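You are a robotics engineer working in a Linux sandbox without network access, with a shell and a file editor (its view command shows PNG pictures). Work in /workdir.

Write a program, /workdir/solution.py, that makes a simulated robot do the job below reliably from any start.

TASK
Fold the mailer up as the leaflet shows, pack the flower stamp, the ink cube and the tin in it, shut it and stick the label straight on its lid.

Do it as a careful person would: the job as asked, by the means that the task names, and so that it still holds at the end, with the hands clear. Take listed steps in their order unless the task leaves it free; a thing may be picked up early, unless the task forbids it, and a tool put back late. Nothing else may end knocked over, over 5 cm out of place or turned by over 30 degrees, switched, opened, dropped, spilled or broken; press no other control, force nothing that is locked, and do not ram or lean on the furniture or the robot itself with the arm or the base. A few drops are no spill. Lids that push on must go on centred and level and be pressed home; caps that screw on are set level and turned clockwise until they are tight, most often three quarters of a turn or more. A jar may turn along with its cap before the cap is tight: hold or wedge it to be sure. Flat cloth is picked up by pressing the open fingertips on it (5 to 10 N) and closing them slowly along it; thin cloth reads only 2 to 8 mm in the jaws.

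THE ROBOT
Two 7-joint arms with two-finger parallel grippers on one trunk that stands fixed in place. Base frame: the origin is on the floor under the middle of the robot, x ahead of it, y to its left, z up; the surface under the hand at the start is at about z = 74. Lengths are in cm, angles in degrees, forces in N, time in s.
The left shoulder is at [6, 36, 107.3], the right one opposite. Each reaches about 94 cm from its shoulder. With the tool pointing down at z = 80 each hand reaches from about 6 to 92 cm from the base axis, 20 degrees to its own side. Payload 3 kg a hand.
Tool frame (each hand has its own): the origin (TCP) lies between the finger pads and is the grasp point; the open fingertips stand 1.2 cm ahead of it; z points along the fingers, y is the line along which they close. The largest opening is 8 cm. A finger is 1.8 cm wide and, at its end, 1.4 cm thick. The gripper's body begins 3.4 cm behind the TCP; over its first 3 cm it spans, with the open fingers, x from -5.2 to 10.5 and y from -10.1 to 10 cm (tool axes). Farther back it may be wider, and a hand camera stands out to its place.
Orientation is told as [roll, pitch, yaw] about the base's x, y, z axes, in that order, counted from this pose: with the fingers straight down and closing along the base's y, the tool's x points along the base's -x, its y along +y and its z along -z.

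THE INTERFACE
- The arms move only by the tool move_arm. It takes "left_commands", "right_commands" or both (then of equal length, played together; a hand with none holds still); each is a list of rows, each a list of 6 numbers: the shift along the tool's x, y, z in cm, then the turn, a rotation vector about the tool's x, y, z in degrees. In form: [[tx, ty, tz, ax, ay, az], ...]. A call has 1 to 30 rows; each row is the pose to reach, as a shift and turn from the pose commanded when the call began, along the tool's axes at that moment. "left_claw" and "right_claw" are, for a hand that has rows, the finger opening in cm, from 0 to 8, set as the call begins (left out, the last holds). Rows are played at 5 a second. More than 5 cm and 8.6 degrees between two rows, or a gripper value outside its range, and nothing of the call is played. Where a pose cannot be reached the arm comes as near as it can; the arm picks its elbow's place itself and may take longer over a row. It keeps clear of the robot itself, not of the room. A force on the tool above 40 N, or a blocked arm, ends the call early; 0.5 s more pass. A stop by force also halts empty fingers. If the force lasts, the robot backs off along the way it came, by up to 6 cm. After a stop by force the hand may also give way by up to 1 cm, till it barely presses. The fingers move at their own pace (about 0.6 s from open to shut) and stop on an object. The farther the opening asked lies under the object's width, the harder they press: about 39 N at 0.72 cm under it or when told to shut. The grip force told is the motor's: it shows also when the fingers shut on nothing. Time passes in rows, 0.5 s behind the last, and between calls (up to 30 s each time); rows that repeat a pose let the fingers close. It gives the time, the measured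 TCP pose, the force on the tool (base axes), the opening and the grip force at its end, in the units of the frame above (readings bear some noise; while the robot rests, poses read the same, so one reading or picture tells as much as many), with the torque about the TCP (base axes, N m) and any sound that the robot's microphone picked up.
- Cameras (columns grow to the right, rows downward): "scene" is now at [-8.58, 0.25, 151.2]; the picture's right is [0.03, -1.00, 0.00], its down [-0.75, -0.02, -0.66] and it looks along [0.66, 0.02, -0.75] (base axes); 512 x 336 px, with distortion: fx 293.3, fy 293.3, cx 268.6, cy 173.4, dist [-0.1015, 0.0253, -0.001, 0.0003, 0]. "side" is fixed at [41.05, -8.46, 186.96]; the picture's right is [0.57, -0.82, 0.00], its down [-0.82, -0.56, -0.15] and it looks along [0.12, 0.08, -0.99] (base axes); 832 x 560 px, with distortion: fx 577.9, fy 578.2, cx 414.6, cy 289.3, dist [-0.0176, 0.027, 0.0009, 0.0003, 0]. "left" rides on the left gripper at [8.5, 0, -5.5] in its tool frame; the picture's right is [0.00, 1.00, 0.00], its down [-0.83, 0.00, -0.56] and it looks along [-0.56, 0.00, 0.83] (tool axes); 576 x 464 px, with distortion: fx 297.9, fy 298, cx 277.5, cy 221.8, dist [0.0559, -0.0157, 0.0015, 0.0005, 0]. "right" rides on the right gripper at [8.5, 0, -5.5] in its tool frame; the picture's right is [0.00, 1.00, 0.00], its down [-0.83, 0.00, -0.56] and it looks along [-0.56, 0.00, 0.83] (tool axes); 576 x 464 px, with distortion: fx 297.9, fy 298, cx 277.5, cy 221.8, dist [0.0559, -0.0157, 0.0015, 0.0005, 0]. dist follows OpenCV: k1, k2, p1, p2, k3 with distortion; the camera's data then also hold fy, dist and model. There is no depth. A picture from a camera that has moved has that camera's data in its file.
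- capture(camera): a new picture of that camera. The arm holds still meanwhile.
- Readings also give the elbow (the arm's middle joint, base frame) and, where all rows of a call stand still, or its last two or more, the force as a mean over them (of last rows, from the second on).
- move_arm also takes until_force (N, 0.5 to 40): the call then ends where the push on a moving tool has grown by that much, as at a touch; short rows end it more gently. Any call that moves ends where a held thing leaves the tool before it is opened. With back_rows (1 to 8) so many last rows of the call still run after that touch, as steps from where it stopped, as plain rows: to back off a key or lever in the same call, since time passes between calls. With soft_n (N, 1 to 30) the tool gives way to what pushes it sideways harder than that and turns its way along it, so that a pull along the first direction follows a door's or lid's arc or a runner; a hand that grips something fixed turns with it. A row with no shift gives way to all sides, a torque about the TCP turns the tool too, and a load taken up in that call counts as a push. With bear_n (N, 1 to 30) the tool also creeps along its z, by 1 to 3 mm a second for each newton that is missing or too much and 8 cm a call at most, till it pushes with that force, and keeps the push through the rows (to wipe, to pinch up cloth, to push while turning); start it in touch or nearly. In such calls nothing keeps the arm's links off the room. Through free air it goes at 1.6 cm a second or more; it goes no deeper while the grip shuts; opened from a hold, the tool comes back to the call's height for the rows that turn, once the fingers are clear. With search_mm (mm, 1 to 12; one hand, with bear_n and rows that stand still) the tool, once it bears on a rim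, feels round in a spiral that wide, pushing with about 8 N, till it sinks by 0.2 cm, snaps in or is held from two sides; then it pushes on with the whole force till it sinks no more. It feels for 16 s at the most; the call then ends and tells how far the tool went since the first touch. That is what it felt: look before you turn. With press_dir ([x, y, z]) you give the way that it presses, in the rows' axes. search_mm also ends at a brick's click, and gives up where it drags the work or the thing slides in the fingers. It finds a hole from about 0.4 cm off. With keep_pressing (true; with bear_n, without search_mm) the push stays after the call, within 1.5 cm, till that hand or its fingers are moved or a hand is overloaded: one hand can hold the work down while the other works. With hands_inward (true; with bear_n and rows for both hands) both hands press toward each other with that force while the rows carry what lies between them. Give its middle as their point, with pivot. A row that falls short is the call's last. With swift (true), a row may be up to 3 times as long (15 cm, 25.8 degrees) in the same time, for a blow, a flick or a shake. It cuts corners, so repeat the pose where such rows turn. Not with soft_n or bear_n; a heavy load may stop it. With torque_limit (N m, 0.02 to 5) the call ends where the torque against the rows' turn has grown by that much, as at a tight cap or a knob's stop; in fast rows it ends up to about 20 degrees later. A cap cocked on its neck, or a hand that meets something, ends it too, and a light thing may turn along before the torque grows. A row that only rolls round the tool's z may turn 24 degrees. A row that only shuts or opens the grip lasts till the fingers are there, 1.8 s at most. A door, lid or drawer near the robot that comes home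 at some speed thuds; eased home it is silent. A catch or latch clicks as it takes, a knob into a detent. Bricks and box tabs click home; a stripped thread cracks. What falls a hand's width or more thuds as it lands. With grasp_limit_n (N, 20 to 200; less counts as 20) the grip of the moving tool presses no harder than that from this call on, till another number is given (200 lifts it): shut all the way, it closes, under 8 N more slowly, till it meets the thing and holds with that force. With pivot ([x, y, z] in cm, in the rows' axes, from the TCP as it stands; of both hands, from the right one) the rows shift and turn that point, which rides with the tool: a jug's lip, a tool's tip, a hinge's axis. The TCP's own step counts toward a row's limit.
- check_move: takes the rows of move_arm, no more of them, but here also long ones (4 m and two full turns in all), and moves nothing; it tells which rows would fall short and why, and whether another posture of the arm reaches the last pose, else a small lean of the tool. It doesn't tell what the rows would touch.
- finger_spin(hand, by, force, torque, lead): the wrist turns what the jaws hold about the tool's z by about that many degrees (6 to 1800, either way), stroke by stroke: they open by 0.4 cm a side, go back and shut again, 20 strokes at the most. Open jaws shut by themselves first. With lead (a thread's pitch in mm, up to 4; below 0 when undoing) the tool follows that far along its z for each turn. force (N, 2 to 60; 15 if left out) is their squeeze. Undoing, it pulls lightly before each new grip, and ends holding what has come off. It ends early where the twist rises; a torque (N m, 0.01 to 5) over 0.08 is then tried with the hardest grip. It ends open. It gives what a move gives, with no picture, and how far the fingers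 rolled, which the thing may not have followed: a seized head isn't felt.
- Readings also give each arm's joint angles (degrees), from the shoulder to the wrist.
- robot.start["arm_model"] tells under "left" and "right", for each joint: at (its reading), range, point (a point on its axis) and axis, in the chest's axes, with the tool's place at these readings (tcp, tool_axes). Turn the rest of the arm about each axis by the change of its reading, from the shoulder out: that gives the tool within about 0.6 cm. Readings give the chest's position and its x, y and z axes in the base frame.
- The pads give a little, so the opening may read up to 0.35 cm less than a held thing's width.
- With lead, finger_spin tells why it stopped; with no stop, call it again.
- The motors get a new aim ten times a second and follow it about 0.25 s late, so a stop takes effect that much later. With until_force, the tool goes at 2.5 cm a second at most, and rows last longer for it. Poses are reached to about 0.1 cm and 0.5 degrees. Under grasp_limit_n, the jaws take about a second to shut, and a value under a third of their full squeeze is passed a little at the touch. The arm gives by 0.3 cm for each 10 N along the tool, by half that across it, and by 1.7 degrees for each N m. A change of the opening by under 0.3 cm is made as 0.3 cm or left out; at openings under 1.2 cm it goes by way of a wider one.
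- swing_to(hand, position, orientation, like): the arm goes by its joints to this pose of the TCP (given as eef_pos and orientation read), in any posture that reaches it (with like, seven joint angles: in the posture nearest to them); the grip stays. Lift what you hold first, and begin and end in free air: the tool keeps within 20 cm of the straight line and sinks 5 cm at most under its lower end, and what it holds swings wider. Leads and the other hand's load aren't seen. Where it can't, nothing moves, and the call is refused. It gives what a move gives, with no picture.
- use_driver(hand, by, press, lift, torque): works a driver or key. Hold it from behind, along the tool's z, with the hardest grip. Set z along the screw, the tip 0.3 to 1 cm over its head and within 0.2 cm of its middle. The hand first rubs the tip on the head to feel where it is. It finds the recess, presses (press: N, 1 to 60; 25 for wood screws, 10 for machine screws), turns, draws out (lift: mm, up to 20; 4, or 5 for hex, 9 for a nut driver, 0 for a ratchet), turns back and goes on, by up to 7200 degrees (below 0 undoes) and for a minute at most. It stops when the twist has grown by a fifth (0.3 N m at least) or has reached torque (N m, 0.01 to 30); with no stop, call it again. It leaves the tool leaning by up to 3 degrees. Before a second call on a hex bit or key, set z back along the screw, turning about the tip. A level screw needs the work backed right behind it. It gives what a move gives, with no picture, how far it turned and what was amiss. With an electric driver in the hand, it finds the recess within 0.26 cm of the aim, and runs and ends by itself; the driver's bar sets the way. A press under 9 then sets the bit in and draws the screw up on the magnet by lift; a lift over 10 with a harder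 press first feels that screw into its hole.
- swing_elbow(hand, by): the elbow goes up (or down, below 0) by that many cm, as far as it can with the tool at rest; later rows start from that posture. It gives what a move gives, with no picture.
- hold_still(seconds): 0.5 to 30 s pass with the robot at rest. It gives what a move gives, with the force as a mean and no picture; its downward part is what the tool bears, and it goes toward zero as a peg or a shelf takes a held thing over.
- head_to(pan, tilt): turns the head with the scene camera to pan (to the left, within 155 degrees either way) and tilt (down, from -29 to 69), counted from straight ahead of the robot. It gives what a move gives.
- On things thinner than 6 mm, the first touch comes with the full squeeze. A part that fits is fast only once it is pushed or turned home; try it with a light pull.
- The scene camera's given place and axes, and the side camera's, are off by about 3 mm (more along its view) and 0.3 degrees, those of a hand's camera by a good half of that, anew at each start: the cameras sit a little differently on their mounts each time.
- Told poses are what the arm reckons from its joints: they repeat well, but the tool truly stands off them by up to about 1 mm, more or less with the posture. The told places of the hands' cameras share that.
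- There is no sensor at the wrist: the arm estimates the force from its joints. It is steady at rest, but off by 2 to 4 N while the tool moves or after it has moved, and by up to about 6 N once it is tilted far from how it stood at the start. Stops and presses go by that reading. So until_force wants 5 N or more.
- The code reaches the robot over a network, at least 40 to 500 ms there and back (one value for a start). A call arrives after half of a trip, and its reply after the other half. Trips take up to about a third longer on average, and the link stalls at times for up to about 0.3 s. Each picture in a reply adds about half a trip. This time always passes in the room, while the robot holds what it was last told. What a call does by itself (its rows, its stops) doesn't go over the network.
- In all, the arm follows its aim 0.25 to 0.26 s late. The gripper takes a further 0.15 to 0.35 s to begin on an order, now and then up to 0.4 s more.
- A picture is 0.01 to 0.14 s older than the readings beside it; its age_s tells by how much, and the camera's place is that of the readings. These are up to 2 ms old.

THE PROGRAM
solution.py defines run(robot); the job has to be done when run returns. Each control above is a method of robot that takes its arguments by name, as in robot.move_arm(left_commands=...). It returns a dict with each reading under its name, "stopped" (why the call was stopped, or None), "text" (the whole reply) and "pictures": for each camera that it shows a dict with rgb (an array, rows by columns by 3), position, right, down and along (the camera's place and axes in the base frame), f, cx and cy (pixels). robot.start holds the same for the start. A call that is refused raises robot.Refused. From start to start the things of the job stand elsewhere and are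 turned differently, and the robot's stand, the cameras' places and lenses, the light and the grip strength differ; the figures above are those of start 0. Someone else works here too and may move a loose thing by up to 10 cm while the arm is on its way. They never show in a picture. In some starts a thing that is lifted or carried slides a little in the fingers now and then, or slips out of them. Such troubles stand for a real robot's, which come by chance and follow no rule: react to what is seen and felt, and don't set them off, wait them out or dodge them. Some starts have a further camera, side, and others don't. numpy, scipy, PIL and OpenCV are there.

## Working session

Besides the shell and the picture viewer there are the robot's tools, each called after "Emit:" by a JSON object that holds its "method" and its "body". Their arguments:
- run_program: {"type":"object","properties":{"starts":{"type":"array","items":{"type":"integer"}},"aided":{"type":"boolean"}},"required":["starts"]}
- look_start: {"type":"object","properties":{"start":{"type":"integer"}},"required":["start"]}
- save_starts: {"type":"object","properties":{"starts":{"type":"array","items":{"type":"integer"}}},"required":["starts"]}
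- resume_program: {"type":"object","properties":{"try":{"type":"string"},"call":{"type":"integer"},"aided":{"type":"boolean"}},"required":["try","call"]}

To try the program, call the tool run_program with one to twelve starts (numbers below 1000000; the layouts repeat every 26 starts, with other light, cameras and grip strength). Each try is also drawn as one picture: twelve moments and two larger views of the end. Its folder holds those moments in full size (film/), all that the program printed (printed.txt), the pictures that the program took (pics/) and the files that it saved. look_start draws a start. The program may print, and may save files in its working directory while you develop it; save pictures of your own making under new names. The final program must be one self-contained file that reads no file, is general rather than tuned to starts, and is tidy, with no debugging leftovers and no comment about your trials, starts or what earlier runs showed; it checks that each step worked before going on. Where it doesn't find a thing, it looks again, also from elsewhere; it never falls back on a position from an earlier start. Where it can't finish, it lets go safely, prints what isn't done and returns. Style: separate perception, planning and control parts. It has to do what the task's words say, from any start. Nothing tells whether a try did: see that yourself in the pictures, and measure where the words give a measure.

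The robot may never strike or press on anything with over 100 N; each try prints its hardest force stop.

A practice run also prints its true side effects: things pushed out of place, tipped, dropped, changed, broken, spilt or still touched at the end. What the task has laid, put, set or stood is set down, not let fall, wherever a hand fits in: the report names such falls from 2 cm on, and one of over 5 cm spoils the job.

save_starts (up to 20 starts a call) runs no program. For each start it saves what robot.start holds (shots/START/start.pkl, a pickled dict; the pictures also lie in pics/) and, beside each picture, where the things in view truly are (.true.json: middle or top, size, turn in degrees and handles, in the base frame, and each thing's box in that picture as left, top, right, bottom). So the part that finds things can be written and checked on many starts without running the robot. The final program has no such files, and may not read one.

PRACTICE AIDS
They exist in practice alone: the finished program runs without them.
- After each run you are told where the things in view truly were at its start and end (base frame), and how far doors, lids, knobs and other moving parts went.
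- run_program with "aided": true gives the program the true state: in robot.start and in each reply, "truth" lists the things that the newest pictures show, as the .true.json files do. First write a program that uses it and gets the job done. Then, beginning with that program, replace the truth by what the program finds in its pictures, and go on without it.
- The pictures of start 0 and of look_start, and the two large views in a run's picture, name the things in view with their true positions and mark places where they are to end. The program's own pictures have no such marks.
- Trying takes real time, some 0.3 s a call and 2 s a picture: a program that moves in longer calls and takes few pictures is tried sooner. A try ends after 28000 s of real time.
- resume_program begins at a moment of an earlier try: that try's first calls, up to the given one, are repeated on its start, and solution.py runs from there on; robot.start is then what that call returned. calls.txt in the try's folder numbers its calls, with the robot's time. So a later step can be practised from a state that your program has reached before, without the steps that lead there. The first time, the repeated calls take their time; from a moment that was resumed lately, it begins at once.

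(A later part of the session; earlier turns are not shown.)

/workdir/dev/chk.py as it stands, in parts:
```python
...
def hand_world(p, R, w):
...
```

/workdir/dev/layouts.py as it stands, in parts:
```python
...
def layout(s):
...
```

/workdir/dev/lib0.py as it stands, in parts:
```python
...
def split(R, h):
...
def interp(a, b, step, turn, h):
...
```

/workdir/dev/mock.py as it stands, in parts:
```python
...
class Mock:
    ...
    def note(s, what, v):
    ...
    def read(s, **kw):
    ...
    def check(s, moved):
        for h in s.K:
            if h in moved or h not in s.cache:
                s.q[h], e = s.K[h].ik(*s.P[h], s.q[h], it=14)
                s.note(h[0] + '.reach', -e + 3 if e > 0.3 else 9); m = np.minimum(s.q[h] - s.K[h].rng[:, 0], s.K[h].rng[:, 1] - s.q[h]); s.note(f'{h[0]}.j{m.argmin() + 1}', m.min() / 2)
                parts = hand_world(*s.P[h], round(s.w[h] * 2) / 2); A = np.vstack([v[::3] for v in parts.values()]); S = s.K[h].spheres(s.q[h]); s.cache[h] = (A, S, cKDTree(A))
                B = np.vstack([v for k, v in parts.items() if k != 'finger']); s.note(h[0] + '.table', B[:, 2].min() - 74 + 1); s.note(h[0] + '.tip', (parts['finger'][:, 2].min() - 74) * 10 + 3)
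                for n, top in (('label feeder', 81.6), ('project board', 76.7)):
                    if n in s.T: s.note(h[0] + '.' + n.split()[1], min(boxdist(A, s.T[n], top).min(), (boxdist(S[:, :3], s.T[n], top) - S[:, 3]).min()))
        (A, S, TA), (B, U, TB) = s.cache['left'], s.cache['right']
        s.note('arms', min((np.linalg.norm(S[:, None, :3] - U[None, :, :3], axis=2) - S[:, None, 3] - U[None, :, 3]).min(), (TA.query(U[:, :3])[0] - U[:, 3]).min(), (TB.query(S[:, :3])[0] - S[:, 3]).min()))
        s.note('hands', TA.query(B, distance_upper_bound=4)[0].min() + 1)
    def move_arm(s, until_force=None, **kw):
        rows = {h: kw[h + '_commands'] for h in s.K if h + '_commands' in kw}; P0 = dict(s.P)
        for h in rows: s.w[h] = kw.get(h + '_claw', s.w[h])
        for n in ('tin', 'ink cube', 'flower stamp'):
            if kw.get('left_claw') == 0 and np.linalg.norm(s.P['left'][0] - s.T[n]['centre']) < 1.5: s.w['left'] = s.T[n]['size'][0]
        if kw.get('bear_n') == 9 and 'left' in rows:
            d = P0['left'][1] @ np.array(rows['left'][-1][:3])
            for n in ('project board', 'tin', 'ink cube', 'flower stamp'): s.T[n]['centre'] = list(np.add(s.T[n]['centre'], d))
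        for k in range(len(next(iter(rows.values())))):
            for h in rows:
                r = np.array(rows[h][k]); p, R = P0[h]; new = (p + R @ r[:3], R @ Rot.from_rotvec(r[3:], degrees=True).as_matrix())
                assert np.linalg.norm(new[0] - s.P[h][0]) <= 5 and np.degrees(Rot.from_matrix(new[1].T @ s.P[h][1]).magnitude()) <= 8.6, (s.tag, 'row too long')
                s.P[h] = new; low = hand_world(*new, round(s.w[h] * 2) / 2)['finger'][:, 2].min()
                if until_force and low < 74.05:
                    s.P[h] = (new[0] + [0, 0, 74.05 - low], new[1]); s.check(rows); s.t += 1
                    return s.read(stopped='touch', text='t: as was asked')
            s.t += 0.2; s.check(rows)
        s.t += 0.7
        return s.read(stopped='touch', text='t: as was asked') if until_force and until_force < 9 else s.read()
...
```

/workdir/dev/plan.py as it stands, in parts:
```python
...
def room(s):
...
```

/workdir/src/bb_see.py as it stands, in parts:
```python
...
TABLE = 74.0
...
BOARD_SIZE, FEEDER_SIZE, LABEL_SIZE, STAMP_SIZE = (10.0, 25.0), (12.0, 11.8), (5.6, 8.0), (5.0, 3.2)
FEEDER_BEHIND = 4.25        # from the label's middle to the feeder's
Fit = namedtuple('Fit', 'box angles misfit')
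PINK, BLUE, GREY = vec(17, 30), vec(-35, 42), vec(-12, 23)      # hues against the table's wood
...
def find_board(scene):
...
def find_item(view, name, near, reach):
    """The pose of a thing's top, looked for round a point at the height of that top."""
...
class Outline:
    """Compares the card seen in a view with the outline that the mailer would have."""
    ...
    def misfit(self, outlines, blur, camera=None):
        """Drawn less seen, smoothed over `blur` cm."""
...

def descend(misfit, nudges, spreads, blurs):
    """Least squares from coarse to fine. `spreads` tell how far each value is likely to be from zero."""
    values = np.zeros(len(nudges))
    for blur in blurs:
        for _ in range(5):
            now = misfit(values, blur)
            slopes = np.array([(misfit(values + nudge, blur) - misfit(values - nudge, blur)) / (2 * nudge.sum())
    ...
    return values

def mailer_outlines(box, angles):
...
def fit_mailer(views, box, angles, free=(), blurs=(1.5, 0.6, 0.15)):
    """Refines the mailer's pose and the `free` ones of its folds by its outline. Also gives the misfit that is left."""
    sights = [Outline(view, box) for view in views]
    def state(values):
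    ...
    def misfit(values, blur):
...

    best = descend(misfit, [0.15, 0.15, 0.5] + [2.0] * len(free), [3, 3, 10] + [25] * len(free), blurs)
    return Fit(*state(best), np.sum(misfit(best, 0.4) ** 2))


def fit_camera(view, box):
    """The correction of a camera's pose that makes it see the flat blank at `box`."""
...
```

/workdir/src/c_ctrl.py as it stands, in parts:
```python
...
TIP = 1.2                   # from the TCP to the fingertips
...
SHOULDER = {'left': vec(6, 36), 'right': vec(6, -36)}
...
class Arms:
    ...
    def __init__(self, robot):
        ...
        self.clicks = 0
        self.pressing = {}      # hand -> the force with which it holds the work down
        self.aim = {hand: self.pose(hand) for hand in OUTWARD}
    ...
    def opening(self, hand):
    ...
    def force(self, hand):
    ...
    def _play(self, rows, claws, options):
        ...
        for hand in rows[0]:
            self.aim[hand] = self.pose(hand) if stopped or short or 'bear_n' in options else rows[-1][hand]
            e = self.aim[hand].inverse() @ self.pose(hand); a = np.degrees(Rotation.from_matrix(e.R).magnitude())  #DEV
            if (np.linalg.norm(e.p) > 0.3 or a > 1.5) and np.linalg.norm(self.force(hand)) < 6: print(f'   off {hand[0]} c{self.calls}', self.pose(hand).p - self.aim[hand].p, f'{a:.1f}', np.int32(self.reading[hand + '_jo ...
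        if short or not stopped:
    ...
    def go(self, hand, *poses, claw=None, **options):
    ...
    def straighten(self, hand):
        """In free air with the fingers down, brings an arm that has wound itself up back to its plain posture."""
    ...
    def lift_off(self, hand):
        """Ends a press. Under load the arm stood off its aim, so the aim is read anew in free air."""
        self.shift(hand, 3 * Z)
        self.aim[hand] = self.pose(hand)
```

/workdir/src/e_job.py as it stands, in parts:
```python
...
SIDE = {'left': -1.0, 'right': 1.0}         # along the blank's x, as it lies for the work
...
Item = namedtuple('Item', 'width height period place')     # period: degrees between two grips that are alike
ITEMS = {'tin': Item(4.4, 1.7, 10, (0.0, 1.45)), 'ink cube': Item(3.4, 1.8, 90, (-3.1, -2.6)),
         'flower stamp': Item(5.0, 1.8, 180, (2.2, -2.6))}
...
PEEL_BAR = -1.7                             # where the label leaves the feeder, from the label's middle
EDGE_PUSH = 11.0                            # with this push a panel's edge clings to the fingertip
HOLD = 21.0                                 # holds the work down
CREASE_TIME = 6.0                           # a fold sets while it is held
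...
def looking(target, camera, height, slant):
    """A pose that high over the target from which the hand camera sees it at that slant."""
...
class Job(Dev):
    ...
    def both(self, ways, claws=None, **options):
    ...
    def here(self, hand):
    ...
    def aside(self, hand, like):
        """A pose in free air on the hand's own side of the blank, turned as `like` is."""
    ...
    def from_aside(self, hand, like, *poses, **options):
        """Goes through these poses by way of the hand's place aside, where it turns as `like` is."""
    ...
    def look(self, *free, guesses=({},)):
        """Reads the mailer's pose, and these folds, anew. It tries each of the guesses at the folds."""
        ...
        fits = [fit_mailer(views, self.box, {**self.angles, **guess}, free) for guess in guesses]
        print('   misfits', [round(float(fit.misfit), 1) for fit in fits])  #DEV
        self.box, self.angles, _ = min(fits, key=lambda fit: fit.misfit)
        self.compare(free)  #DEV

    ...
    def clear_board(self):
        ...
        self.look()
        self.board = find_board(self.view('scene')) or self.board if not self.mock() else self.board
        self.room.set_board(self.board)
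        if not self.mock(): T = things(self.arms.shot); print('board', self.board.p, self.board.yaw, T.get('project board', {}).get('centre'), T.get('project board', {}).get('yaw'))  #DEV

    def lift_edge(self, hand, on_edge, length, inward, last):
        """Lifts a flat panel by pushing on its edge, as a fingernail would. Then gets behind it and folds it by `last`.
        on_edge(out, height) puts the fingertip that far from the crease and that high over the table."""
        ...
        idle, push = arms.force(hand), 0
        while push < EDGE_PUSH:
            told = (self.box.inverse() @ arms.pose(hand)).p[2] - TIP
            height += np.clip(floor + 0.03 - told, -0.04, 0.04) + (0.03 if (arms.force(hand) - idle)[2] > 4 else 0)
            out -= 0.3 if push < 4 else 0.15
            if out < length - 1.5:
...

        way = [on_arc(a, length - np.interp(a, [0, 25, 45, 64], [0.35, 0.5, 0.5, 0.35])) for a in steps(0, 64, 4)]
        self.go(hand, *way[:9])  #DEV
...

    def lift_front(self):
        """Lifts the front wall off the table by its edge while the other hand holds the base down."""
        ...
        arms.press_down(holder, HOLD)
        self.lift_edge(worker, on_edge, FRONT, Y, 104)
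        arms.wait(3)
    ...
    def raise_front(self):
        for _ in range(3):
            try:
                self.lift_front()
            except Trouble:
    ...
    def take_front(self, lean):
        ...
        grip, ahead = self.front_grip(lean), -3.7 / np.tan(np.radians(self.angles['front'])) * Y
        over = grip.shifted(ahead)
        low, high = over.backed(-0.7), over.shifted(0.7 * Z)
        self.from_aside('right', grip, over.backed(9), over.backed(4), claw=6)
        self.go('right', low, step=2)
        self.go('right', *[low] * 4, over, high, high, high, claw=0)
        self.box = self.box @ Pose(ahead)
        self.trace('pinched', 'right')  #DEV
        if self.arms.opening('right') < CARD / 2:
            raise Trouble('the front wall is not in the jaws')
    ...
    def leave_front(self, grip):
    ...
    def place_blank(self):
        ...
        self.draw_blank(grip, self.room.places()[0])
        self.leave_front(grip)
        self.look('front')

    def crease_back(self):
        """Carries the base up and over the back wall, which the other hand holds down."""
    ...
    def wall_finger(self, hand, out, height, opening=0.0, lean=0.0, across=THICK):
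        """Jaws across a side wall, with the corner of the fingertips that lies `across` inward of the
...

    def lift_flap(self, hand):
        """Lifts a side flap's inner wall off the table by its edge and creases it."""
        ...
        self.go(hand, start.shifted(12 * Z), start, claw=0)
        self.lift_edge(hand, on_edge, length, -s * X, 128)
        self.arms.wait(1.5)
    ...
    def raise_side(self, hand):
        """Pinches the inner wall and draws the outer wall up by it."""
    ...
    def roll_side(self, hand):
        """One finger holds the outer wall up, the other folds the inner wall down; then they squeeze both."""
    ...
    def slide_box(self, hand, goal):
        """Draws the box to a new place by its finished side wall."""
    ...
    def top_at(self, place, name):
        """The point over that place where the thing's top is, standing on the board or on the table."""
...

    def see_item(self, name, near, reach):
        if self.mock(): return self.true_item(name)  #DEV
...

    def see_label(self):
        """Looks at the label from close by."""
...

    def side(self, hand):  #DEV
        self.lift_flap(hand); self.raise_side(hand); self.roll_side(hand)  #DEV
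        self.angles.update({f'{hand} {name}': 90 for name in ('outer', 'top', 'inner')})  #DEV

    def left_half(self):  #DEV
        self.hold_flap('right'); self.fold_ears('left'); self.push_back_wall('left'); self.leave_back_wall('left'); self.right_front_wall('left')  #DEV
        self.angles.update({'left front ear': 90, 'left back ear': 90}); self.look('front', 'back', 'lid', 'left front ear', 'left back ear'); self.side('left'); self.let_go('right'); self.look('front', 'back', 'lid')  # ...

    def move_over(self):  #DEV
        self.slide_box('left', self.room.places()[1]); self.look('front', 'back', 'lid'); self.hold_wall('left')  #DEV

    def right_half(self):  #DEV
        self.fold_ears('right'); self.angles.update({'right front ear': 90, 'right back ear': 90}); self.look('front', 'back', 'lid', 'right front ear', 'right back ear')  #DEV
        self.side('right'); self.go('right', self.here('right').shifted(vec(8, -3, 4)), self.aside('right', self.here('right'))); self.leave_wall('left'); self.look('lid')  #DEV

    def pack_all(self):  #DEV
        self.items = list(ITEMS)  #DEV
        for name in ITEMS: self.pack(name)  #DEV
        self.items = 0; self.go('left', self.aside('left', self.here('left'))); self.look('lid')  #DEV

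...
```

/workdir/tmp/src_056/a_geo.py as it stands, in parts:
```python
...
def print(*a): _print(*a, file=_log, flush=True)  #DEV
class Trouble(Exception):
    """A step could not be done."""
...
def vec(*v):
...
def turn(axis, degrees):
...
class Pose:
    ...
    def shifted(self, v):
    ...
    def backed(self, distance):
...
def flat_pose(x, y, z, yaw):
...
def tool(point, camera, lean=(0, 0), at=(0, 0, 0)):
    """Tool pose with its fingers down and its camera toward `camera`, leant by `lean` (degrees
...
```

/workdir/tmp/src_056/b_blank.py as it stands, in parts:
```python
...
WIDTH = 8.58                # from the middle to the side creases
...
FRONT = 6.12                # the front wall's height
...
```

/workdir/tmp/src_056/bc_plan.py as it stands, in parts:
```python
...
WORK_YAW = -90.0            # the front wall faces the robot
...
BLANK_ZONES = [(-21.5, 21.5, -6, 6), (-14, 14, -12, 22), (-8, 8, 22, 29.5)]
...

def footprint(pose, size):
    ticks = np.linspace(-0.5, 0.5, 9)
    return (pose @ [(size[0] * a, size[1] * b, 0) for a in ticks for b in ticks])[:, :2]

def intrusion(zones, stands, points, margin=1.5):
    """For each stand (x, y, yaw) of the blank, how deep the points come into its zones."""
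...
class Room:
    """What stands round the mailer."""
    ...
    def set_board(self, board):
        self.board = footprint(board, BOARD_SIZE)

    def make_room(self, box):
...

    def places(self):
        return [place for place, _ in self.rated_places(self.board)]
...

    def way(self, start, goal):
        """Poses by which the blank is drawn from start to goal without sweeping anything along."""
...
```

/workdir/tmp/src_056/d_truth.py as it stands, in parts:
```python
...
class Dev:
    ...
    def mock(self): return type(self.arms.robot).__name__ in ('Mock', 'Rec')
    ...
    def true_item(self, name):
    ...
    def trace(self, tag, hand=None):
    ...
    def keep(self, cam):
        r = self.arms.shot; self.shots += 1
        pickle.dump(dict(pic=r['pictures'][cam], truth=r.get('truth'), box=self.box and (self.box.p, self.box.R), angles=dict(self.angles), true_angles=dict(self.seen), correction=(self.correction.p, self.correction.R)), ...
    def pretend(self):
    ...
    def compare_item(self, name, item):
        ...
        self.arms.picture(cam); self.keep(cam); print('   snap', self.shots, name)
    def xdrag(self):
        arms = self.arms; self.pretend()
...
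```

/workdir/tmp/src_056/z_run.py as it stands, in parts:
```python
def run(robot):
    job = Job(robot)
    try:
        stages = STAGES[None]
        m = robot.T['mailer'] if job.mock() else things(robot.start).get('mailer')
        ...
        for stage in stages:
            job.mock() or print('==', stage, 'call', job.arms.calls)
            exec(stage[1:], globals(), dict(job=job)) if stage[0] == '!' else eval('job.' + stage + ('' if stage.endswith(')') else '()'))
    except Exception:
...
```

View /workdir/tmp/a.png

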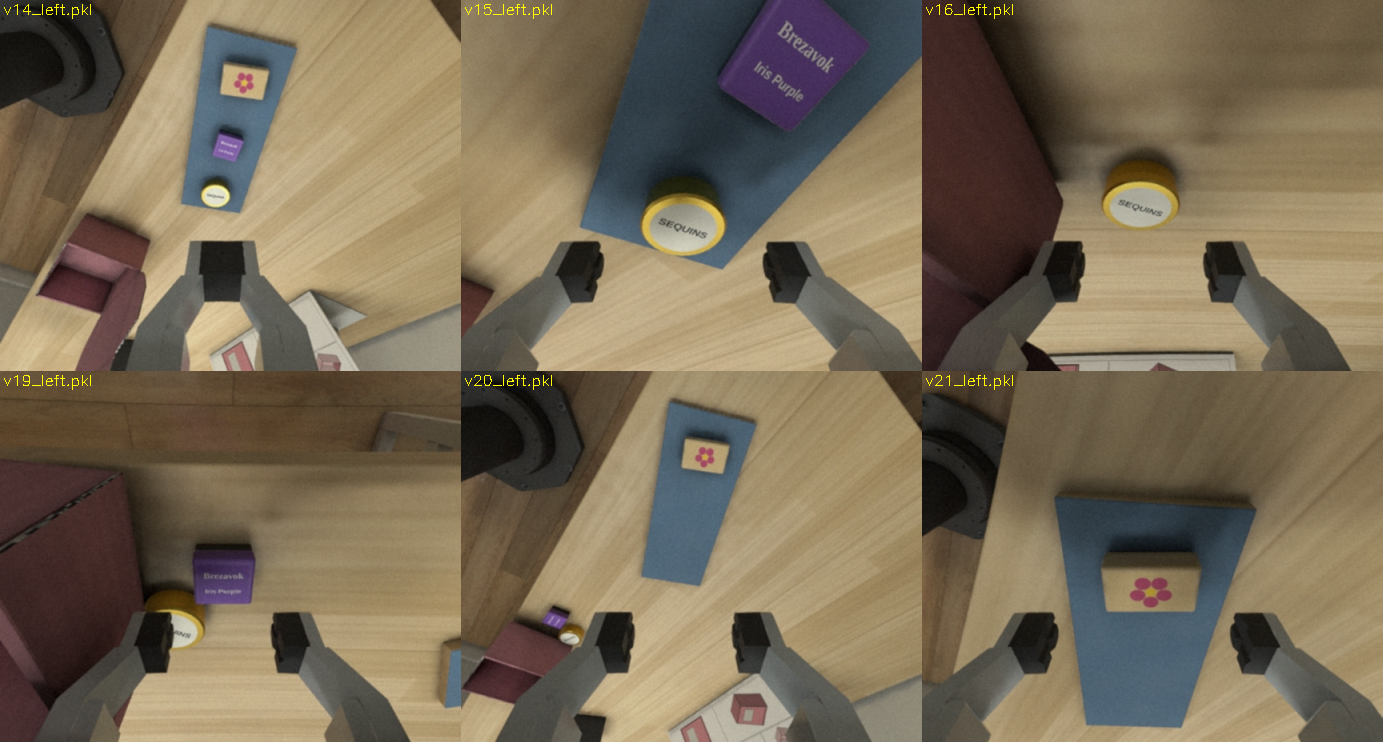

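```bash
cd /workdir && python3 - <<'E'
p='src/z_run.py'; s=open(p).read()
s=s.replace("""            job.mock() or print('==', stage, 'call', job.arms.calls)
""","""            job.mock() or print('==', stage[:30], 'call', job.arms.calls)
            job.mock() or job.save(stage)
""")
s=s.replace("    job = Job(robot)\n","    job = Job(robot)\n    if job.mock(): robot.job, robot.outlines = job, mailer_outlines\n")
open(p,'w').write(s)
p='src/d_truth.py'; s=open(p).read()
s=s[:s.index("    def xdrag")]
s+='''    def save(self, stage):
        if self.room is None: return
        f = lambda P: [*P.p.round(3).tolist(), *Rotation.from_matrix(P.R).as_rotvec().round(6).tolist()]
        open('states.txt', 'a').write(repr((self.arms.calls, stage[:30], dict(box=f(self.box), board=f(self.board), label=f(self.label), correction=f(self.correction), span=(float(self.room.edge), float(self.room.leaflet)), angles={k: round(float(v), 1) for k, v in self.angles.items()}, pressing=self.arms.pressing))) + '\\n')
    def restore(self, calls, state):
        g = lambda v: Pose(v[:3], Rotation.from_rotvec(v[3:]).as_matrix())
        self.box, self.board, self.label, self.correction = (g(state[k]) for k in ('box', 'board', 'label', 'correction'))
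        self.room = Room(*state['span'], self.board, self.label); self.angles = state['angles']; self.arms.pressing = state['pressing']; self.arms.calls = calls
'''
open(p,'w').write(s)
p='build'; s=open(p).read()
s=s.replace("    if a[0] == '@'","""    if a[0] == '<':
        run, call = a[1:].split(':'); st = [x for x in map(eval, open(f'/workdir/runs/{run}/states.txt')) if x[0] == int(call)][-1]
        S[None].append(f'!job.restore({st[0]}, {st[2]})')
    elif a[0] == '@'""")
open(p,'w').write(s)

p='dev/mock.py'; s=open(p).read()
s=s.replace("        (A, S, TA), (B, U, TB) =","""        j = getattr(s, 'job', None)
        if j and j.box is not None and os.environ.get('PANELS') and 'left outer' in j.angles:
            key = (j.box.p.tobytes(), repr(j.angles))
            if s.panels is None or s.panels[0] != key:
                pts = []
                for o in s.outlines(j.box, j.angles):
                    for a, b in zip(o, np.roll(o, -1, 0)): pts += [np.linspace(a + (b - a) * t, o.mean(0), 14) for t in np.linspace(0, 1, int(np.linalg.norm(b - a) / 0.5) + 2)]
                s.panels = (key, cKDTree(np.vstack(pts)))
            for h in moved:
                parts = hand_world(*s.P[h], round(s.w[h] * 2) / 2); S = s.cache[h][1]
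                s.note(h[0] + '.CARD', min(s.panels[1].query(np.vstack([v for k, v in parts.items() if k != 'finger']), distance_upper_bound=2)[0].min(), (s.panels[1].query(S[:, :3])[0] - S[:, 3]).min() + 1))
        (A, S, TA), (B, U, TB) =""")
s=s.replace("s.w[h] = kw.get(h + '_claw', s.w[h])\n","s.w[h] = kw.get(h + '_claw', s.w[h])\n")
open(p,'w').write(s)

import pickle, sys
sys.path.insert(0,'dev')
from layouts import layout
import numpy as np
from scipy.spatial.transform import Rotation
d=pickle.load(open('runs/057_start0/v13_scene.pkl','rb')); T=layout(0)
f=lambda p,R:[*np.round(p,3).tolist(),*Rotation.from_matrix(R).as_rotvec().round(6).tolist()]
ang={k:round(float(v),1) for k,v in d['angles'].items()}
st=dict(box=[45.8,4.2,74,0,0,-np.pi/2],board=[*T['project board']['centre'][:2],74.9,0,0,float(np.radians(T['project board']['yaw']))],label=[*T['label']['centre'],0,0,float(np.radians(T['label']['yaw']))],correction=f(*d['correction']),span=(39.,88.),angles=ang,pressing={})
open('runs/057_start0/states.txt','w').write(repr((215,'pack_all',st))+'\n'); print(st)
E
grep -n "==" runs/057_start0/log.txt | tail -4; sed -n 212,217p runs/057_start0/calls.txt
```

```text
{'box': [45.8, 4.2, 74, 0, 0, -1.5707963267948966], 'board': [50.6, 37.9, 74.9, 0, 0, 0.4363323129985824], 'label': [63.3, -33.8, 81.5, 0, 0, -1.2042771838760873], 'correction': [0.318, 0.138, 0.297, -0.003623, 0.009807, 0.001008], 'span': (39.0, 88.0), 'angles': {'front': 85.0, 'back': 85.8, 'lid': 1.6, 'left front ear': 90.0, 'left back ear': 90.0, 'left outer': 90.0, 'left top': 90.0, 'left inner': 90.0, 'right front ear': 90.0, 'right back ear': 90.0, 'right outer': 90.0, 'right top': 90.0, 'right inner': 90.0}, 'pressing': {}}
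100:== move_over call 145
106:== right_half call 154
154:== pack_all call 215
186:== end call 248
212 544.0 s move_arm
213 545.1 s move_arm
214 547.8 s move_arm
215 548.2 s capture
216 550.1 s move_arm
217 550.5 s capture
```

```bash
cd /workdir && python3 - <<'E'
p='src/c_ctrl.py'; s=open(p).read()
s=s.replace('''            self.aim[hand] = self.pose(hand) if stopped or short or 'bear_n' in options else rows[-1][hand]
''','''            far = np.linalg.norm(rows[-1][hand].p - self.aim[hand].p) > 2
            self.aim[hand] = rows[-1][hand]
            if stopped or short or 'bear_n' in options:
                self.aim[hand] = self.pose(hand)
                self.adrift.add(hand)
            elif hand in self.adrift and far and np.linalg.norm(self.force(hand)) < 6:
                self.aim[hand] = self.pose(hand)
                self.adrift.remove(hand)
''')
s=s.replace('''        self.pressing = {} ''','''        self.adrift = set()     # hands whose aim was read under load, and is to be read anew in free air
        self.pressing = {} ''')
s=s.replace('''        """Ends a press. Under load the arm stood off its aim, so the aim is read anew in free air."""
        self.shift(hand, 3 * Z)
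        self.aim[hand] = self.pose(hand)
''','''        self.shift(hand, 3 * Z)
        self.aim[hand] = self.pose(hand)
''')
s=s.replace("and np.linalg.norm(self.force(hand)) < 6: print(f'   off","and np.linalg.norm(self.force(hand)) < 6 and hand not in self.adrift: print(f'   off")
open(p,'w').write(s)

p='src/bb_see.py'; s=open(p).read()
s=s.replace('''def fit_camera(''','''def search_mailer(view, box, angles):
    """The place round `box` at which the mailer's outline fits best, roughly."""
    sight, ticks = Outline(view, box), np.arange(-12, 12.1, 2)
    places = [box @ flat_pose(x, y, 0, yaw) for x in ticks for y in ticks for yaw in (-15, 0, 15)]
    return min(places, key=lambda place: np.sum(sight.misfit(mailer_outlines(place, angles), 0.8) ** 2))


def fit_camera(''')
s=s.replace('''    best = descend(misfit, [0.15, 0.15, 0.5] + [2.0] * len(free), [3, 3, 10] + [25] * len(free), blurs)
    return Fit(*state(best), np.sum(misfit(best, 0.4) ** 2))
''','''    box, angles = state(descend(misfit, [0.15, 0.15, 0.5] + [2.0] * len(free), [3, 3, 10] + [25] * len(free), blurs))
    return Fit(box, angles, max(sight.mismatch(mailer_outlines(box, angles)) for sight in sights))
''')
s=s.replace('''

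def descend(''','''
    def mismatch(self, outlines):
        """The share of the card, drawn or seen, that is not both."""
        drawn = self.drawn(outlines)
        return np.sum(abs(drawn - self.card) * self.known) / max(np.sum(np.maximum(drawn, self.card) * self.known), 1)


def descend(''')
s=s.replace("namedtuple('Fit', 'box angles misfit')","namedtuple('Fit', 'box angles mismatch')").replace("Also gives the misfit that is left","Also gives the mismatch that is left")
open(p,'w').write(s)

p='src/bc_plan.py'; s=open(p).read()
s=s.replace('''

def footprint(''','''PICKING_ZONES = [(-24.2, 0, -5, 17), (-19.6, 0, -16, 0)]      # a hand that picks here would touch the box
PACKING_ZONES = [(-14, 15, -7, 8)]


def footprint(''')
s=s.replace('''        self.board = footprint(board, BOARD_SIZE)
''','''        self.board, self.items = footprint(board, BOARD_SIZE), footprint(board, (0, 17))
''')
s=s.replace('''    def way(self''','''    def packing_place(self, box):
        """The place near `box` from which the hand has room to pick the things off the board."""
        stands = np.array([(box.p[0] + dx, box.p[1] + dy, WORK_YAW) for dx in range(-4, 5) for dy in range(-14, 1)])
        x, y = stands[:, :2].T
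        cost = (intrusion(PICKING_ZONES, stands, self.items, 1) ** 2 + 3 * intrusion(PACKING_ZONES, stands, self.feeder) ** 2
                + 3 * np.maximum(max(self.edge + 7, 44) - x, 0) ** 2 + 0.005 * ((x - box.p[0]) ** 2 + (y - box.p[1]) ** 2))
        return flat_pose(*stands[cost.argmin(), :2], TABLE, WORK_YAW)

    def way(self''')
open(p,'w').write(s)

p='src/e_job.py'; s=open(p).read()
s=s.replace('''        print('   misfits', [round(float(fit.misfit), 1) for fit in fits])  #DEV
        self.box, self.angles, _ = min(fits, key=lambda fit: fit.misfit)
''','''        if min(fit.mismatch for fit in fits) > 0.2:
            fits += [fit_mailer(views, search_mailer(views[0], self.box, fit.angles), fit.angles, free) for fit in fits]
        print('   mismatch', [round(float(fit.mismatch), 2) for fit in fits])  #DEV
        self.box, self.angles, _ = min(fits, key=lambda fit: fit.mismatch)
''')
# edge lift
s=s.replace("EDGE_PUSH = 11.0                            # with this push a panel's edge clings to the fingertip\n","")
s=s.replace("def lift_edge(self, hand, on_edge, length, inward, last):","def lift_edge(self, hand, on_edge, length, inward, cling, last):")
s=s.replace("Lifts a flat panel by pushing on its edge, as a fingernail would.","Lifts a flat panel by pushing on its edge with the force `cling`, as a fingernail would.")
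s=s.replace("while push < EDGE_PUSH:","while push < cling:")
s=s.replace("out -= 0.3 if push < 4 else 0.15","out -= 0.25 if push < 3.5 else 0.15")
s=s.replace("np.interp(a, [0, 25, 45, 64], [0.35, 0.5, 0.5, 0.35])","np.interp(a, [0, 8, 25, 45, 64], [0.35, 0.35, 0.5, 0.5, 0.35])")
s=s.replace("def lift_front(self):","def lift_front(self, cling):").replace("self.lift_edge(worker, on_edge, FRONT, Y, 104)","self.lift_edge(worker, on_edge, FRONT, Y, cling, 104)")
s=s.replace('''        for _ in range(3):
            try:
                self.lift_front()''','''        for cling in (9, 7, 11, 9):
            try:
                self.lift_front(cling)''')
s=s.replace("def lift_flap(self, hand):","def lift_flap(self, hand, cling):").replace("self.lift_edge(hand, on_edge, length, -s * X, 128)","self.lift_edge(hand, on_edge, length, -s * X, cling, 128)")
s=s.replace('''    def side(self, hand):  #DEV
        self.lift_flap(hand); self.raise_side(hand); self.roll_side(hand)  #DEV
        self.angles.update({f'{hand} {name}': 90 for name in ('outer', 'top', 'inner')})  #DEV
''','''    def side(self, hand):
        for cling in (7, 5.5, 9, 7, 11):
            try:
                self.lift_flap(hand, cling)
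                self.raise_side(hand)
                break
            except Trouble as trouble:
                print('   trouble', trouble)  #DEV
                self.arms.lift_off(hand)
                self.go(hand, self.wall_finger(hand, 24, 12), self.aside(hand, self.here(hand)))
                self.look('front', 'back', 'lid', f'{hand} inner')
        else:
            raise Trouble(f'the {hand} side did not rise')
        self.roll_side(hand)
        self.angles.update({f'{hand} {name}': 90 for name in ('outer', 'top', 'inner')})
''')
# pinch without drawing the blank into the board
s=s.replace('''        over = grip.shifted(ahead)
        low, high = over.backed(-0.7), over.shifted(0.7 * Z)
        self.from_aside('right', grip, over.backed(9), over.backed(4), claw=6)
        self.go('right', low, step=2)
        self.go('right', *[low] * 4, over, high, high, high, claw=0)
        self.box = self.box @ Pose(ahead)
''','''        over = grip.shifted(ahead)
        drawn = min((ahead, ahead / 2, 0 * ahead), key=lambda end: sum(self.room.crowding(self.box @ Pose(v)) for v in (end, end - ahead)))
        low, high = grip.shifted(drawn).backed(-0.7), grip.shifted(drawn + 0.7 * Z)
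        self.from_aside('right', grip, over.backed(9), over.backed(4), claw=6)
        self.go('right', over.backed(-0.7), low, step=2)
        self.go('right', *[low] * 4, grip.shifted(drawn), high, high, high, claw=0)
        self.box = self.box @ Pose(drawn)
''')
s=s.replace('''        self.leave_front(grip)
        self.look('front')
''','''        self.leave_front(grip)
        self.look('front')
        self.see_board()
''')
s=s.replace('''        self.board = find_board(self.view('scene')) or self.board if not self.mock() else self.board
        self.room.set_board(self.board)
        if not self.mock(): T =''','''        self.see_board()

    def see_board(self):
        if self.mock(): return self.room.set_board(self.board)  #DEV
        self.board = find_board(self.view('scene')) or self.board
        self.room.set_board(self.board)
        if not self.mock(): T =''')
old=s[s.index("    def see_item("):s.index("    def see_label(")]
new='''    def see_item(self, hand, name, near, reach):
        if self.mock(): return self.true_item(name)  #DEV
        view = self.view(hand)
        item = find_item(view, name, self.top_at(near, name), reach)
        item = item and find_item(view, name, self.top_at(item.p, name), 6)
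        self.compare_item(name, item)  #DEV
        return item

    def locate(self, name):
        """Looks for a thing from over the board, then from other places round it."""
        for shift in ((0, 0), (0, -12), (-10, 6), (8, -6), (0, 12)):
            near = self.board.p + vec(*shift, 0)
            pose = looking(near, vec(-0.6, 0.8, 0), 24, 26)
            self.arms.go('left', pose.shifted(max(46 - pose.p[0], 0) * X))
            self.arms.straighten('left')
            item = self.see_item('left', name, near, 24)
            if item:
                return item
        raise Trouble(f'the {name} was not found')

    def beside_box(self, height):
        """From here a hand passes in front of the lid's wing into the box."""
        return tool((-25.5, -3.5, height), -Y, at=(0, 0, TIP))

    def take(self, hand, name, item):
        """Takes a thing by its top. Returns whether the jaws have it."""
        arms, width, clear = self.arms, ITEMS[name].width, 10
        for _ in range(4):
            cameras = [turn(Z, item.yaw + 90 + a) @ X for a in range(0, 360, ITEMS[name].period)]
            facing = vec(-0.8, 0.6, 0) if hand == 'left' else vec(-0.8, -0.6, 0)
            grip = tool(item.p - 1.1 * Z, max(cameras, key=lambda camera: camera @ facing), at=(0, 0, TIP))
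            arms.go(hand, grip.shifted(clear * Z), grip.shifted(5 * Z), grip.shifted(3 * Z), claw=min(width + 2.6, 8))
            self.trace('hover', hand)  #DEV
            seen, item = item, self.see_item(hand, name, item.p, 13)
            if item is None or np.linalg.norm(item.p - seen.p) < 0.8:
                break
            clear = 6
            arms.shift(hand, 3 * Z)
        if item is not None:
            grip = grip.shifted(item.p - seen.p)
            if not arms.go(hand, grip.shifted(2.2 * Z), grip, step=0.5, until_force=9):
                arms.go(hand, *[grip] * 3, claw=0)
                self.trace('gripped', hand)  #DEV
                if abs(arms.opening(hand) - width) < 0.5:
                    return True
                arms.go(hand, *[grip] * 3, claw=8)
        arms.shift(hand, 8 * Z)
        return False

    def set_in(self, hand, name):
        """Sets the thing in the jaws into the box, as low as the walls let the hand come. Returns whether it got there."""
        arms, (width, _, _, place) = self.arms, ITEMS[name]
        low = tool((*place, 1.95), -Y, (0, -9 if place[1] > 0 else 0), at=(0, 0, TIP))
        over = low.shifted(vec(0, -0.8, 6.5))
        raised = self.here(hand).shifted(3 * Z)
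        past = raised.shifted(min(-25.5 - raised.p[0], 0) * X) if raised.p[1] > -3 else raised
        self.go(hand, raised, past, self.beside_box(4.5), step=3, loaded=True)
        self.trace('beside', hand)  #DEV
        if hand == 'left':
            self.look('lid')
        for way in ([self.beside_box(8.5).shifted(5 * X), Pose((over.p[0], min(over.p[1], -3.5), over.p[2]), over.R), over], [low.shifted(2 * Z)]):
            if abs(arms.opening(hand) - width) < 0.7:
                self.go(hand, *way, step=2.5, loaded=True)
        self.trace('low+2', hand)  #DEV
        held = abs(arms.opening(hand) - width) < 0.7
        if held:
            self.go(hand, low, step=0.5, until_force=8)
            self.trace('lowered', hand)  #DEV
            self.go(hand, *[self.here(hand)] * 4, claw=arms.opening(hand) + 1.0)
            self.trace('opened', hand)  #DEV
        self.go(hand, self.here(hand).shifted(3 * Z), step=1)
        if self.here(hand).p[0] > -20:
            clear = Pose((self.here(hand).p[0], -3.5, 11), over.R)
            self.go(hand, Pose((*self.here(hand).p[:2], 9.5), self.here(hand).R), clear, step=3)
            self.trace('out', hand); self.view(hand) if not self.mock() else 0  #DEV
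            self.go(hand, self.beside_box(12) if hand == 'left' else clear.shifted(vec(22, 0, 4)))
        return held

    def pack(self, name):
        self.trace('to ' + name)  #DEV
        for _ in range(5):
            item = self.locate(name)
            hand = 'left' if np.linalg.norm(item.p[:2] - SHOULDER['left']) > 33.5 else 'right'
            if hand == 'right':
                self.arms.go('left', tool((52, 66, 108), Y))
                self.look('lid')
                self.from_aside('right', self.beside_box(0), tool((12, -9, 16), -Y), tool((-20, -9, 16), -Y))
            done = self.take(hand, name, item) and self.set_in(hand, name)
            if hand == 'right':
                self.go('right', *([tool((-20, -9, 16), -Y), tool((12, -9, 16), -Y)] if self.here(hand).p[0] < 0 else []), self.aside(hand, self.here(hand)))
            if done:
                return
        raise Trouble(f'the {name} could not be packed')

    def move_box(self, hand, goal):
        """Slides the walled box, unless it is nearly there."""
        if np.linalg.norm(goal.p - self.box.p) > 1.5 or abs(goal.yaw - self.box.yaw) > 4:
            over = self.wall_finger(hand, WIDTH, 11)
            self.from_aside(hand, over, over.shifted(vec(SIDE[hand] * 10, -2, 3)), over, claw=4)
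            self.slide_box(hand, goal)
            self.go(hand, over.shifted(vec(SIDE[hand] * 10, -2, 3)), self.aside(hand, over))
            self.look('lid')

'''
s=s.replace(old,new)
s=s.replace('''        self.items = list(ITEMS)  #DEV
        for name in ITEMS: self.pack(name)  #DEV
        self.items = 0; self.go('left', self.aside('left', self.here('left'))); self.look('lid')  #DEV''','''        self.move_box('right', self.room.packing_place(self.box)); self.items = list(ITEMS)  #DEV
        for name in ITEMS: self.pack(name)  #DEV
        self.items = 0; self.go('left', self.aside('left', self.here('left'))); self.look('lid'); self.move_box('right', self.room.places()[1])  #DEV''')
open(p,'w').write(s)
p='src/bc_plan.py'; s=open(p).read()
s=s.replace('''    def places(self):''','''    def crowding(self, box):
        return sum(intrusion(BLANK_ZONES, (*box.p[:2], box.yaw), points, 1) ** 2 for points in (self.board, self.feeder))

    def places(self):''')
open(p,'w').write(s)
p='dev/mock.py'; s=open(p).read()
s=s.replace("""            if kw.get('left_claw') == 0 and np.linalg.norm(s.P['left'][0] - s.T[n]['centre']) < 1.5: s.w['left'] = s.T[n]['size'][0]""","""            for h in rows:
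                if kw.get(h + '_claw') == 0 and np.linalg.norm(s.P[h][0] - s.T[n]['centre']) < 1.6: s.w[h] = s.T[n]['size'][0]""")
open(p,'w').write(s)
E
./build all && PANELS=1 OMP_NUM_THREADS=1 LIM=0.75 python3 dev/runmock.py 0 19 9 24 | grep -vE "swung|elbow"
```

```text
0 (-125) t=750 wall held:r.CARD 0.5; 60 back ear:r.CARD 0.0; deep back ear:r.CARD 0.0; 60 front ear:r.CARD 0.5; rolled:r.CARD 0.4; pressed:r.CARD 0.4; rocked 6:r.CARD 0.4; rocked -6:r.CARD 0.4; squeezed:r.CARD 0.4; rocked 8:r.CARD 0.4; rocked -8:r.CARD 0.4; rocked 10:r.CARD 0.4; rocked -10:r.CARD 0.4; low+2:l.CARD 0.0; lowered:l.CARD 0.0; wing 50:r.CARD 0.2; wing 90:r.CARD 0.1; wing 120:r.CARD 0.0; wing 155:r.CARD 0.1; wing 50:l.CARD 0.2; wing 90:l.CARD 0.1; wing 120:l.CARD 0.0; wing 155:l.CARD 0.1
19 (-81) t=807 away:l.board 0.3; away:r.feeder 0.3; at back ear:l.board 0.5; front righted:l.board 0.1; 64:l.board 0.4; free:l.board -0.0; wall taken:l.CARD 0.0; wall held:r.CARD 0.5; 60 back ear:r.CARD 0.0; deep back ear:r.CARD 0.0; 60 front ear:r.CARD 0.5; rolled:r.CARD 0.4; pressed:r.CARD 0.4; rocked 6:r.CARD 0.4; rocked -6:r.CARD 0.4; squeezed:r.CARD 0.4; rocked 8:r.CARD 0.4; rocked -8:r.CARD 0.4; rocked 10:r.CARD 0.4; rocked -10:r.CARD 0.4; low+2:r.CARD 0.0; lowered:r.CARD 0.0; low+2:l.CARD 0.3; lowered:l.CARD 0.3; wing 50:r.CARD 0.2; wing 90:r.CARD 0.1; wing 120:r.CARD 0.0; wing 155:r.CARD 0.1; wing 50:l.CARD 0.2; wing 90:l.CARD 0.1; wing 120:l.CARD 0.0; wing 155:l.CARD 0.1
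9 (-64) t=785 wall held:r.CARD 0.5; 60 back ear:r.CARD 0.0; deep back ear:r.CARD 0.0; 60 front ear:r.CARD 0.5; rolled:r.CARD 0.4; pressed:r.CARD 0.4; rocked 6:r.CARD 0.4; rocked -6:r.CARD 0.4; squeezed:r.CARD 0.4; rocked 8:r.CARD 0.4; rocked -8:r.CARD 0.4; rocked 10:r.CARD 0.4; rocked -10:r.CARD 0.4; low+2:r.CARD 0.0; lowered:r.CARD 0.0; low+2:l.CARD 0.3; lowered:l.CARD 0.3; wing 50:r.CARD 0.2; wing 90:r.CARD 0.1; wing 120:r.CARD 0.0; wing 155:r.CARD 0.1; wing 50:l.CARD 0.2; wing 90:l.CARD 0.1; wing 120:l.CARD 0.0; wing 155:l.CARD 0.1
24 (-32) t=796 to front:r.feeder 0.3; 64:r.feeder 0.4; front over:r.feeder 0.2; back righted:arms 0.7; front righted:l.board 0.7; free:l.board 0.4; wall held:r.CARD 0.5; 60 back ear:r.CARD 0.0; deep back ear:r.CARD 0.0; 60 front ear:r.CARD 0.5; rolled:r.CARD 0.4; pressed:r.CARD 0.4; rocked 6:r.CARD 0.4; rocked -6:r.CARD 0.4; squeezed:r.CARD 0.4; rocked 8:r.CARD 0.4; rocked -8:r.CARD 0.4; rocked 10:r.CARD 0.4; rocked -10:r.CARD 0.4; wall taken:r.CARD 0.0; low+2:l.CARD 0.0; lowered:l.CARD 0.0; wing 50:r.CARD 0.2; wing 90:r.CARD 0.1; wing 120:r.CARD 0.0; wing 155:r.CARD 0.1; wing 50:l.CARD 0.2; wing 90:l.CARD 0.1; wing 120:l.CARD 0.0; wing 155:l.CARD 0.1
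```

```bash
cd /workdir && sed -i "s/'tin': Item(4.4, 1.7, 10, (0.0, 1.45))/'tin': Item(4.4, 1.7, 10, (0.0, 1.25))/; s/low = tool((\*place, 1.95), -Y, (0, -9 if place\[1\] > 0 else 0), at=(0, 0, TIP))/low = tool((*place, 2.2), -Y, (0, -9), at=(0, 0, TIP)) if place[1] > 0 else tool((*place, 1.95), -Y, at=(0, 0, TIP))/" src/e_job.py && ./build '<057_start0:215' pack_all wings lid put_label && tail -c 300 solution.py
```

```text
id': 1.6, 'left front ear': 90.0, 'left back ear': 90.0, 'left outer': 90.0, 'left top': 90.0, 'left inner': 90.0, 'right front ear': 90.0, 'right back ear': 90.0, 'right outer': 90.0, 'right top': 90.0, 'right inner': 90.0}, 'pressing': {}})", 'pack_all', 'wings', 'lid', 'put_label']}
CENTRES = {}
```

Emit:
{"method": "resume_program", "body": {"try": "057_start0", "call": 215, "aided": true}}

```text
start 0: the program ran to its end; ended at 848 s after 141 calls; force stops 1, the hardest at 40 N; side effects: none; picture: runs/058_start0/film.png
truly, at the start (base frame, cm): mailer middle [57.5, -1.6, 74.1], turned -125.0 degrees; flower stamp middle [47.2, 45.4, 75.8], turned 29.0 degrees; mailer inside top [57.8, -1.8, 74.2], turned -125.0 degrees; ink cube middle [50.6, 37.9, 75.8], turned 19.0 degrees; tin middle [54.1, 30.3, 75.7], turned 25.0 degrees; label middle [63.3, -33.8, 81.5], turned -69.0 degrees; mailer right outer wall middle [50.8, -11.2, 74.1], turned to -0.0 degrees (shut 90.0, open 0.0); mailer right back ear middle [58.5, -15.6, 74.1], turned to 0.0 degrees (shut 90.0, open 0.0); mailer right wall top middle [48.9, -13.9, 74.1], turned to 0.0 degrees (shut 90.0, open 0.0); mailer right inner wall middle [47.1, -16.6, 74.1], turned to 0.0 degrees (shut 90.0, open 0.0); mailer back wall middle [64.9, -6.7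, 74.1], turned to -0.0 degrees (shut 90.0, open 0.0); mailer right front ear middle [44.0, -5.6, 74.1], turned to -0.0 degrees (shut 90.0, open 0.0); mailer right lid wing middle [66.5, -20.1, 74.1], turned to 0.0 degrees (shut 90.0, open 0.0); project board middle [50.6, 37.9, 74.4], turned 25.0 degrees; mailer front wall middle [50.2, 3.5, 74.1], turned to 0.0 degrees (shut 90.0, open 0.0); mailer lid middle [72.1, -11.7, 74.1], turned to 0.0 degrees (shut 90.0, open 0.0)
truly, at the end (base frame, cm): mailer middle [43.8, 4.6, 74.1], turned -109.0 degrees; mailer inside top [44.2, 4.5, 74.2], turned -109.0 degrees; ink cube middle [43.0, 8.3, 75.1], turned 71.0 degrees; tin middle [45.7, 3.9, 75.0], turned 46.0 degrees; label middle [44.7, 2.3, 83.1], turned -109.0 degrees; mailer lid middle [44.6, 4.3, 83.4], turned to 55.9 degrees (shut 90.0, open 0.0); mailer tuck flap middle [37.7, 6.8, 85.5], turned to 54.3 degrees (shut 90.0, open 0.0); mailer right lid wing middle [40.9, -2.3, 81.5], turned to 95.9 degrees (shut 90.0, open 0.0); mailer right wall top middle [41.0, -3.3, 80.3], turned to 89.3 degrees (shut 90.0, open 0.0); mailer left lid wing middle [45.8, 11.8, 81.6], turned to 97.8 degrees (shut 90.0, open 0.0); mailer back wall middle [49.3, 2.7, 77.2], turned to 91.2 degrees (shut 90.0, open 0.0); mailer left wall top middle [46.6, 12.5, 80.3], turned to 95.8 degrees (shut 90.0, open 0.0); mailer right inner wall middle [41.1, -3.0, 77.3], turned to 90.0 degrees (shut 90.0, open 0.0); mailer right outer wall middle [41.0, -3.5, 77.2], turned to 89.6 degrees (shut 90.0, open 0.0); mailer front wall middle [38.3, 6.5, 77.2], turned to 91.0 degrees (shut 90.0, open 0.0); mailer left inner wall middle [46.5, 12.2, 77.2], turned to 83.6 degrees (shut 90.0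, open 0.0)
truly, parts that move: mailer right outer wall turns from 90 (shut) to 0 (open) degrees: -0 at the start, -2.8 to 90.5 on the way, 89.6 at the end; mailer right back ear turns from 90 (shut) to 0 (open) degrees: 0 at the start, -12.5 to 156.8 on the way, 89.5 at the end; mailer right wall top turns from 90 (shut) to 0 (open) degrees: 0 at the start, -2.8 to 90.6 on the way, 89.3 at the end; mailer right inner wall turns from 90 (shut) to 0 (open) degrees: 0 at the start, 0 to 142.2 on the way, 90 at the end; mailer back wall turns from 90 (shut) to 0 (open) degrees: -0 at the start, -0 to 146.6 on the way, 91.2 at the end; mailer right front ear turns from 90 (shut) to 0 (open) degrees: -0 at the start, -9 to 157.1 on the way, 89.5 at the end; mailer right lid wing turns from 90 (shut) to 0 (open) degrees: 0 at the start, -1.3 to 163.4 on the way, 95.9 at the end; mailer front wall turns from 90 (shut) to 0 (open) degrees: 0 at the start, 0 to 145.3 on the way, 91 at the end
```

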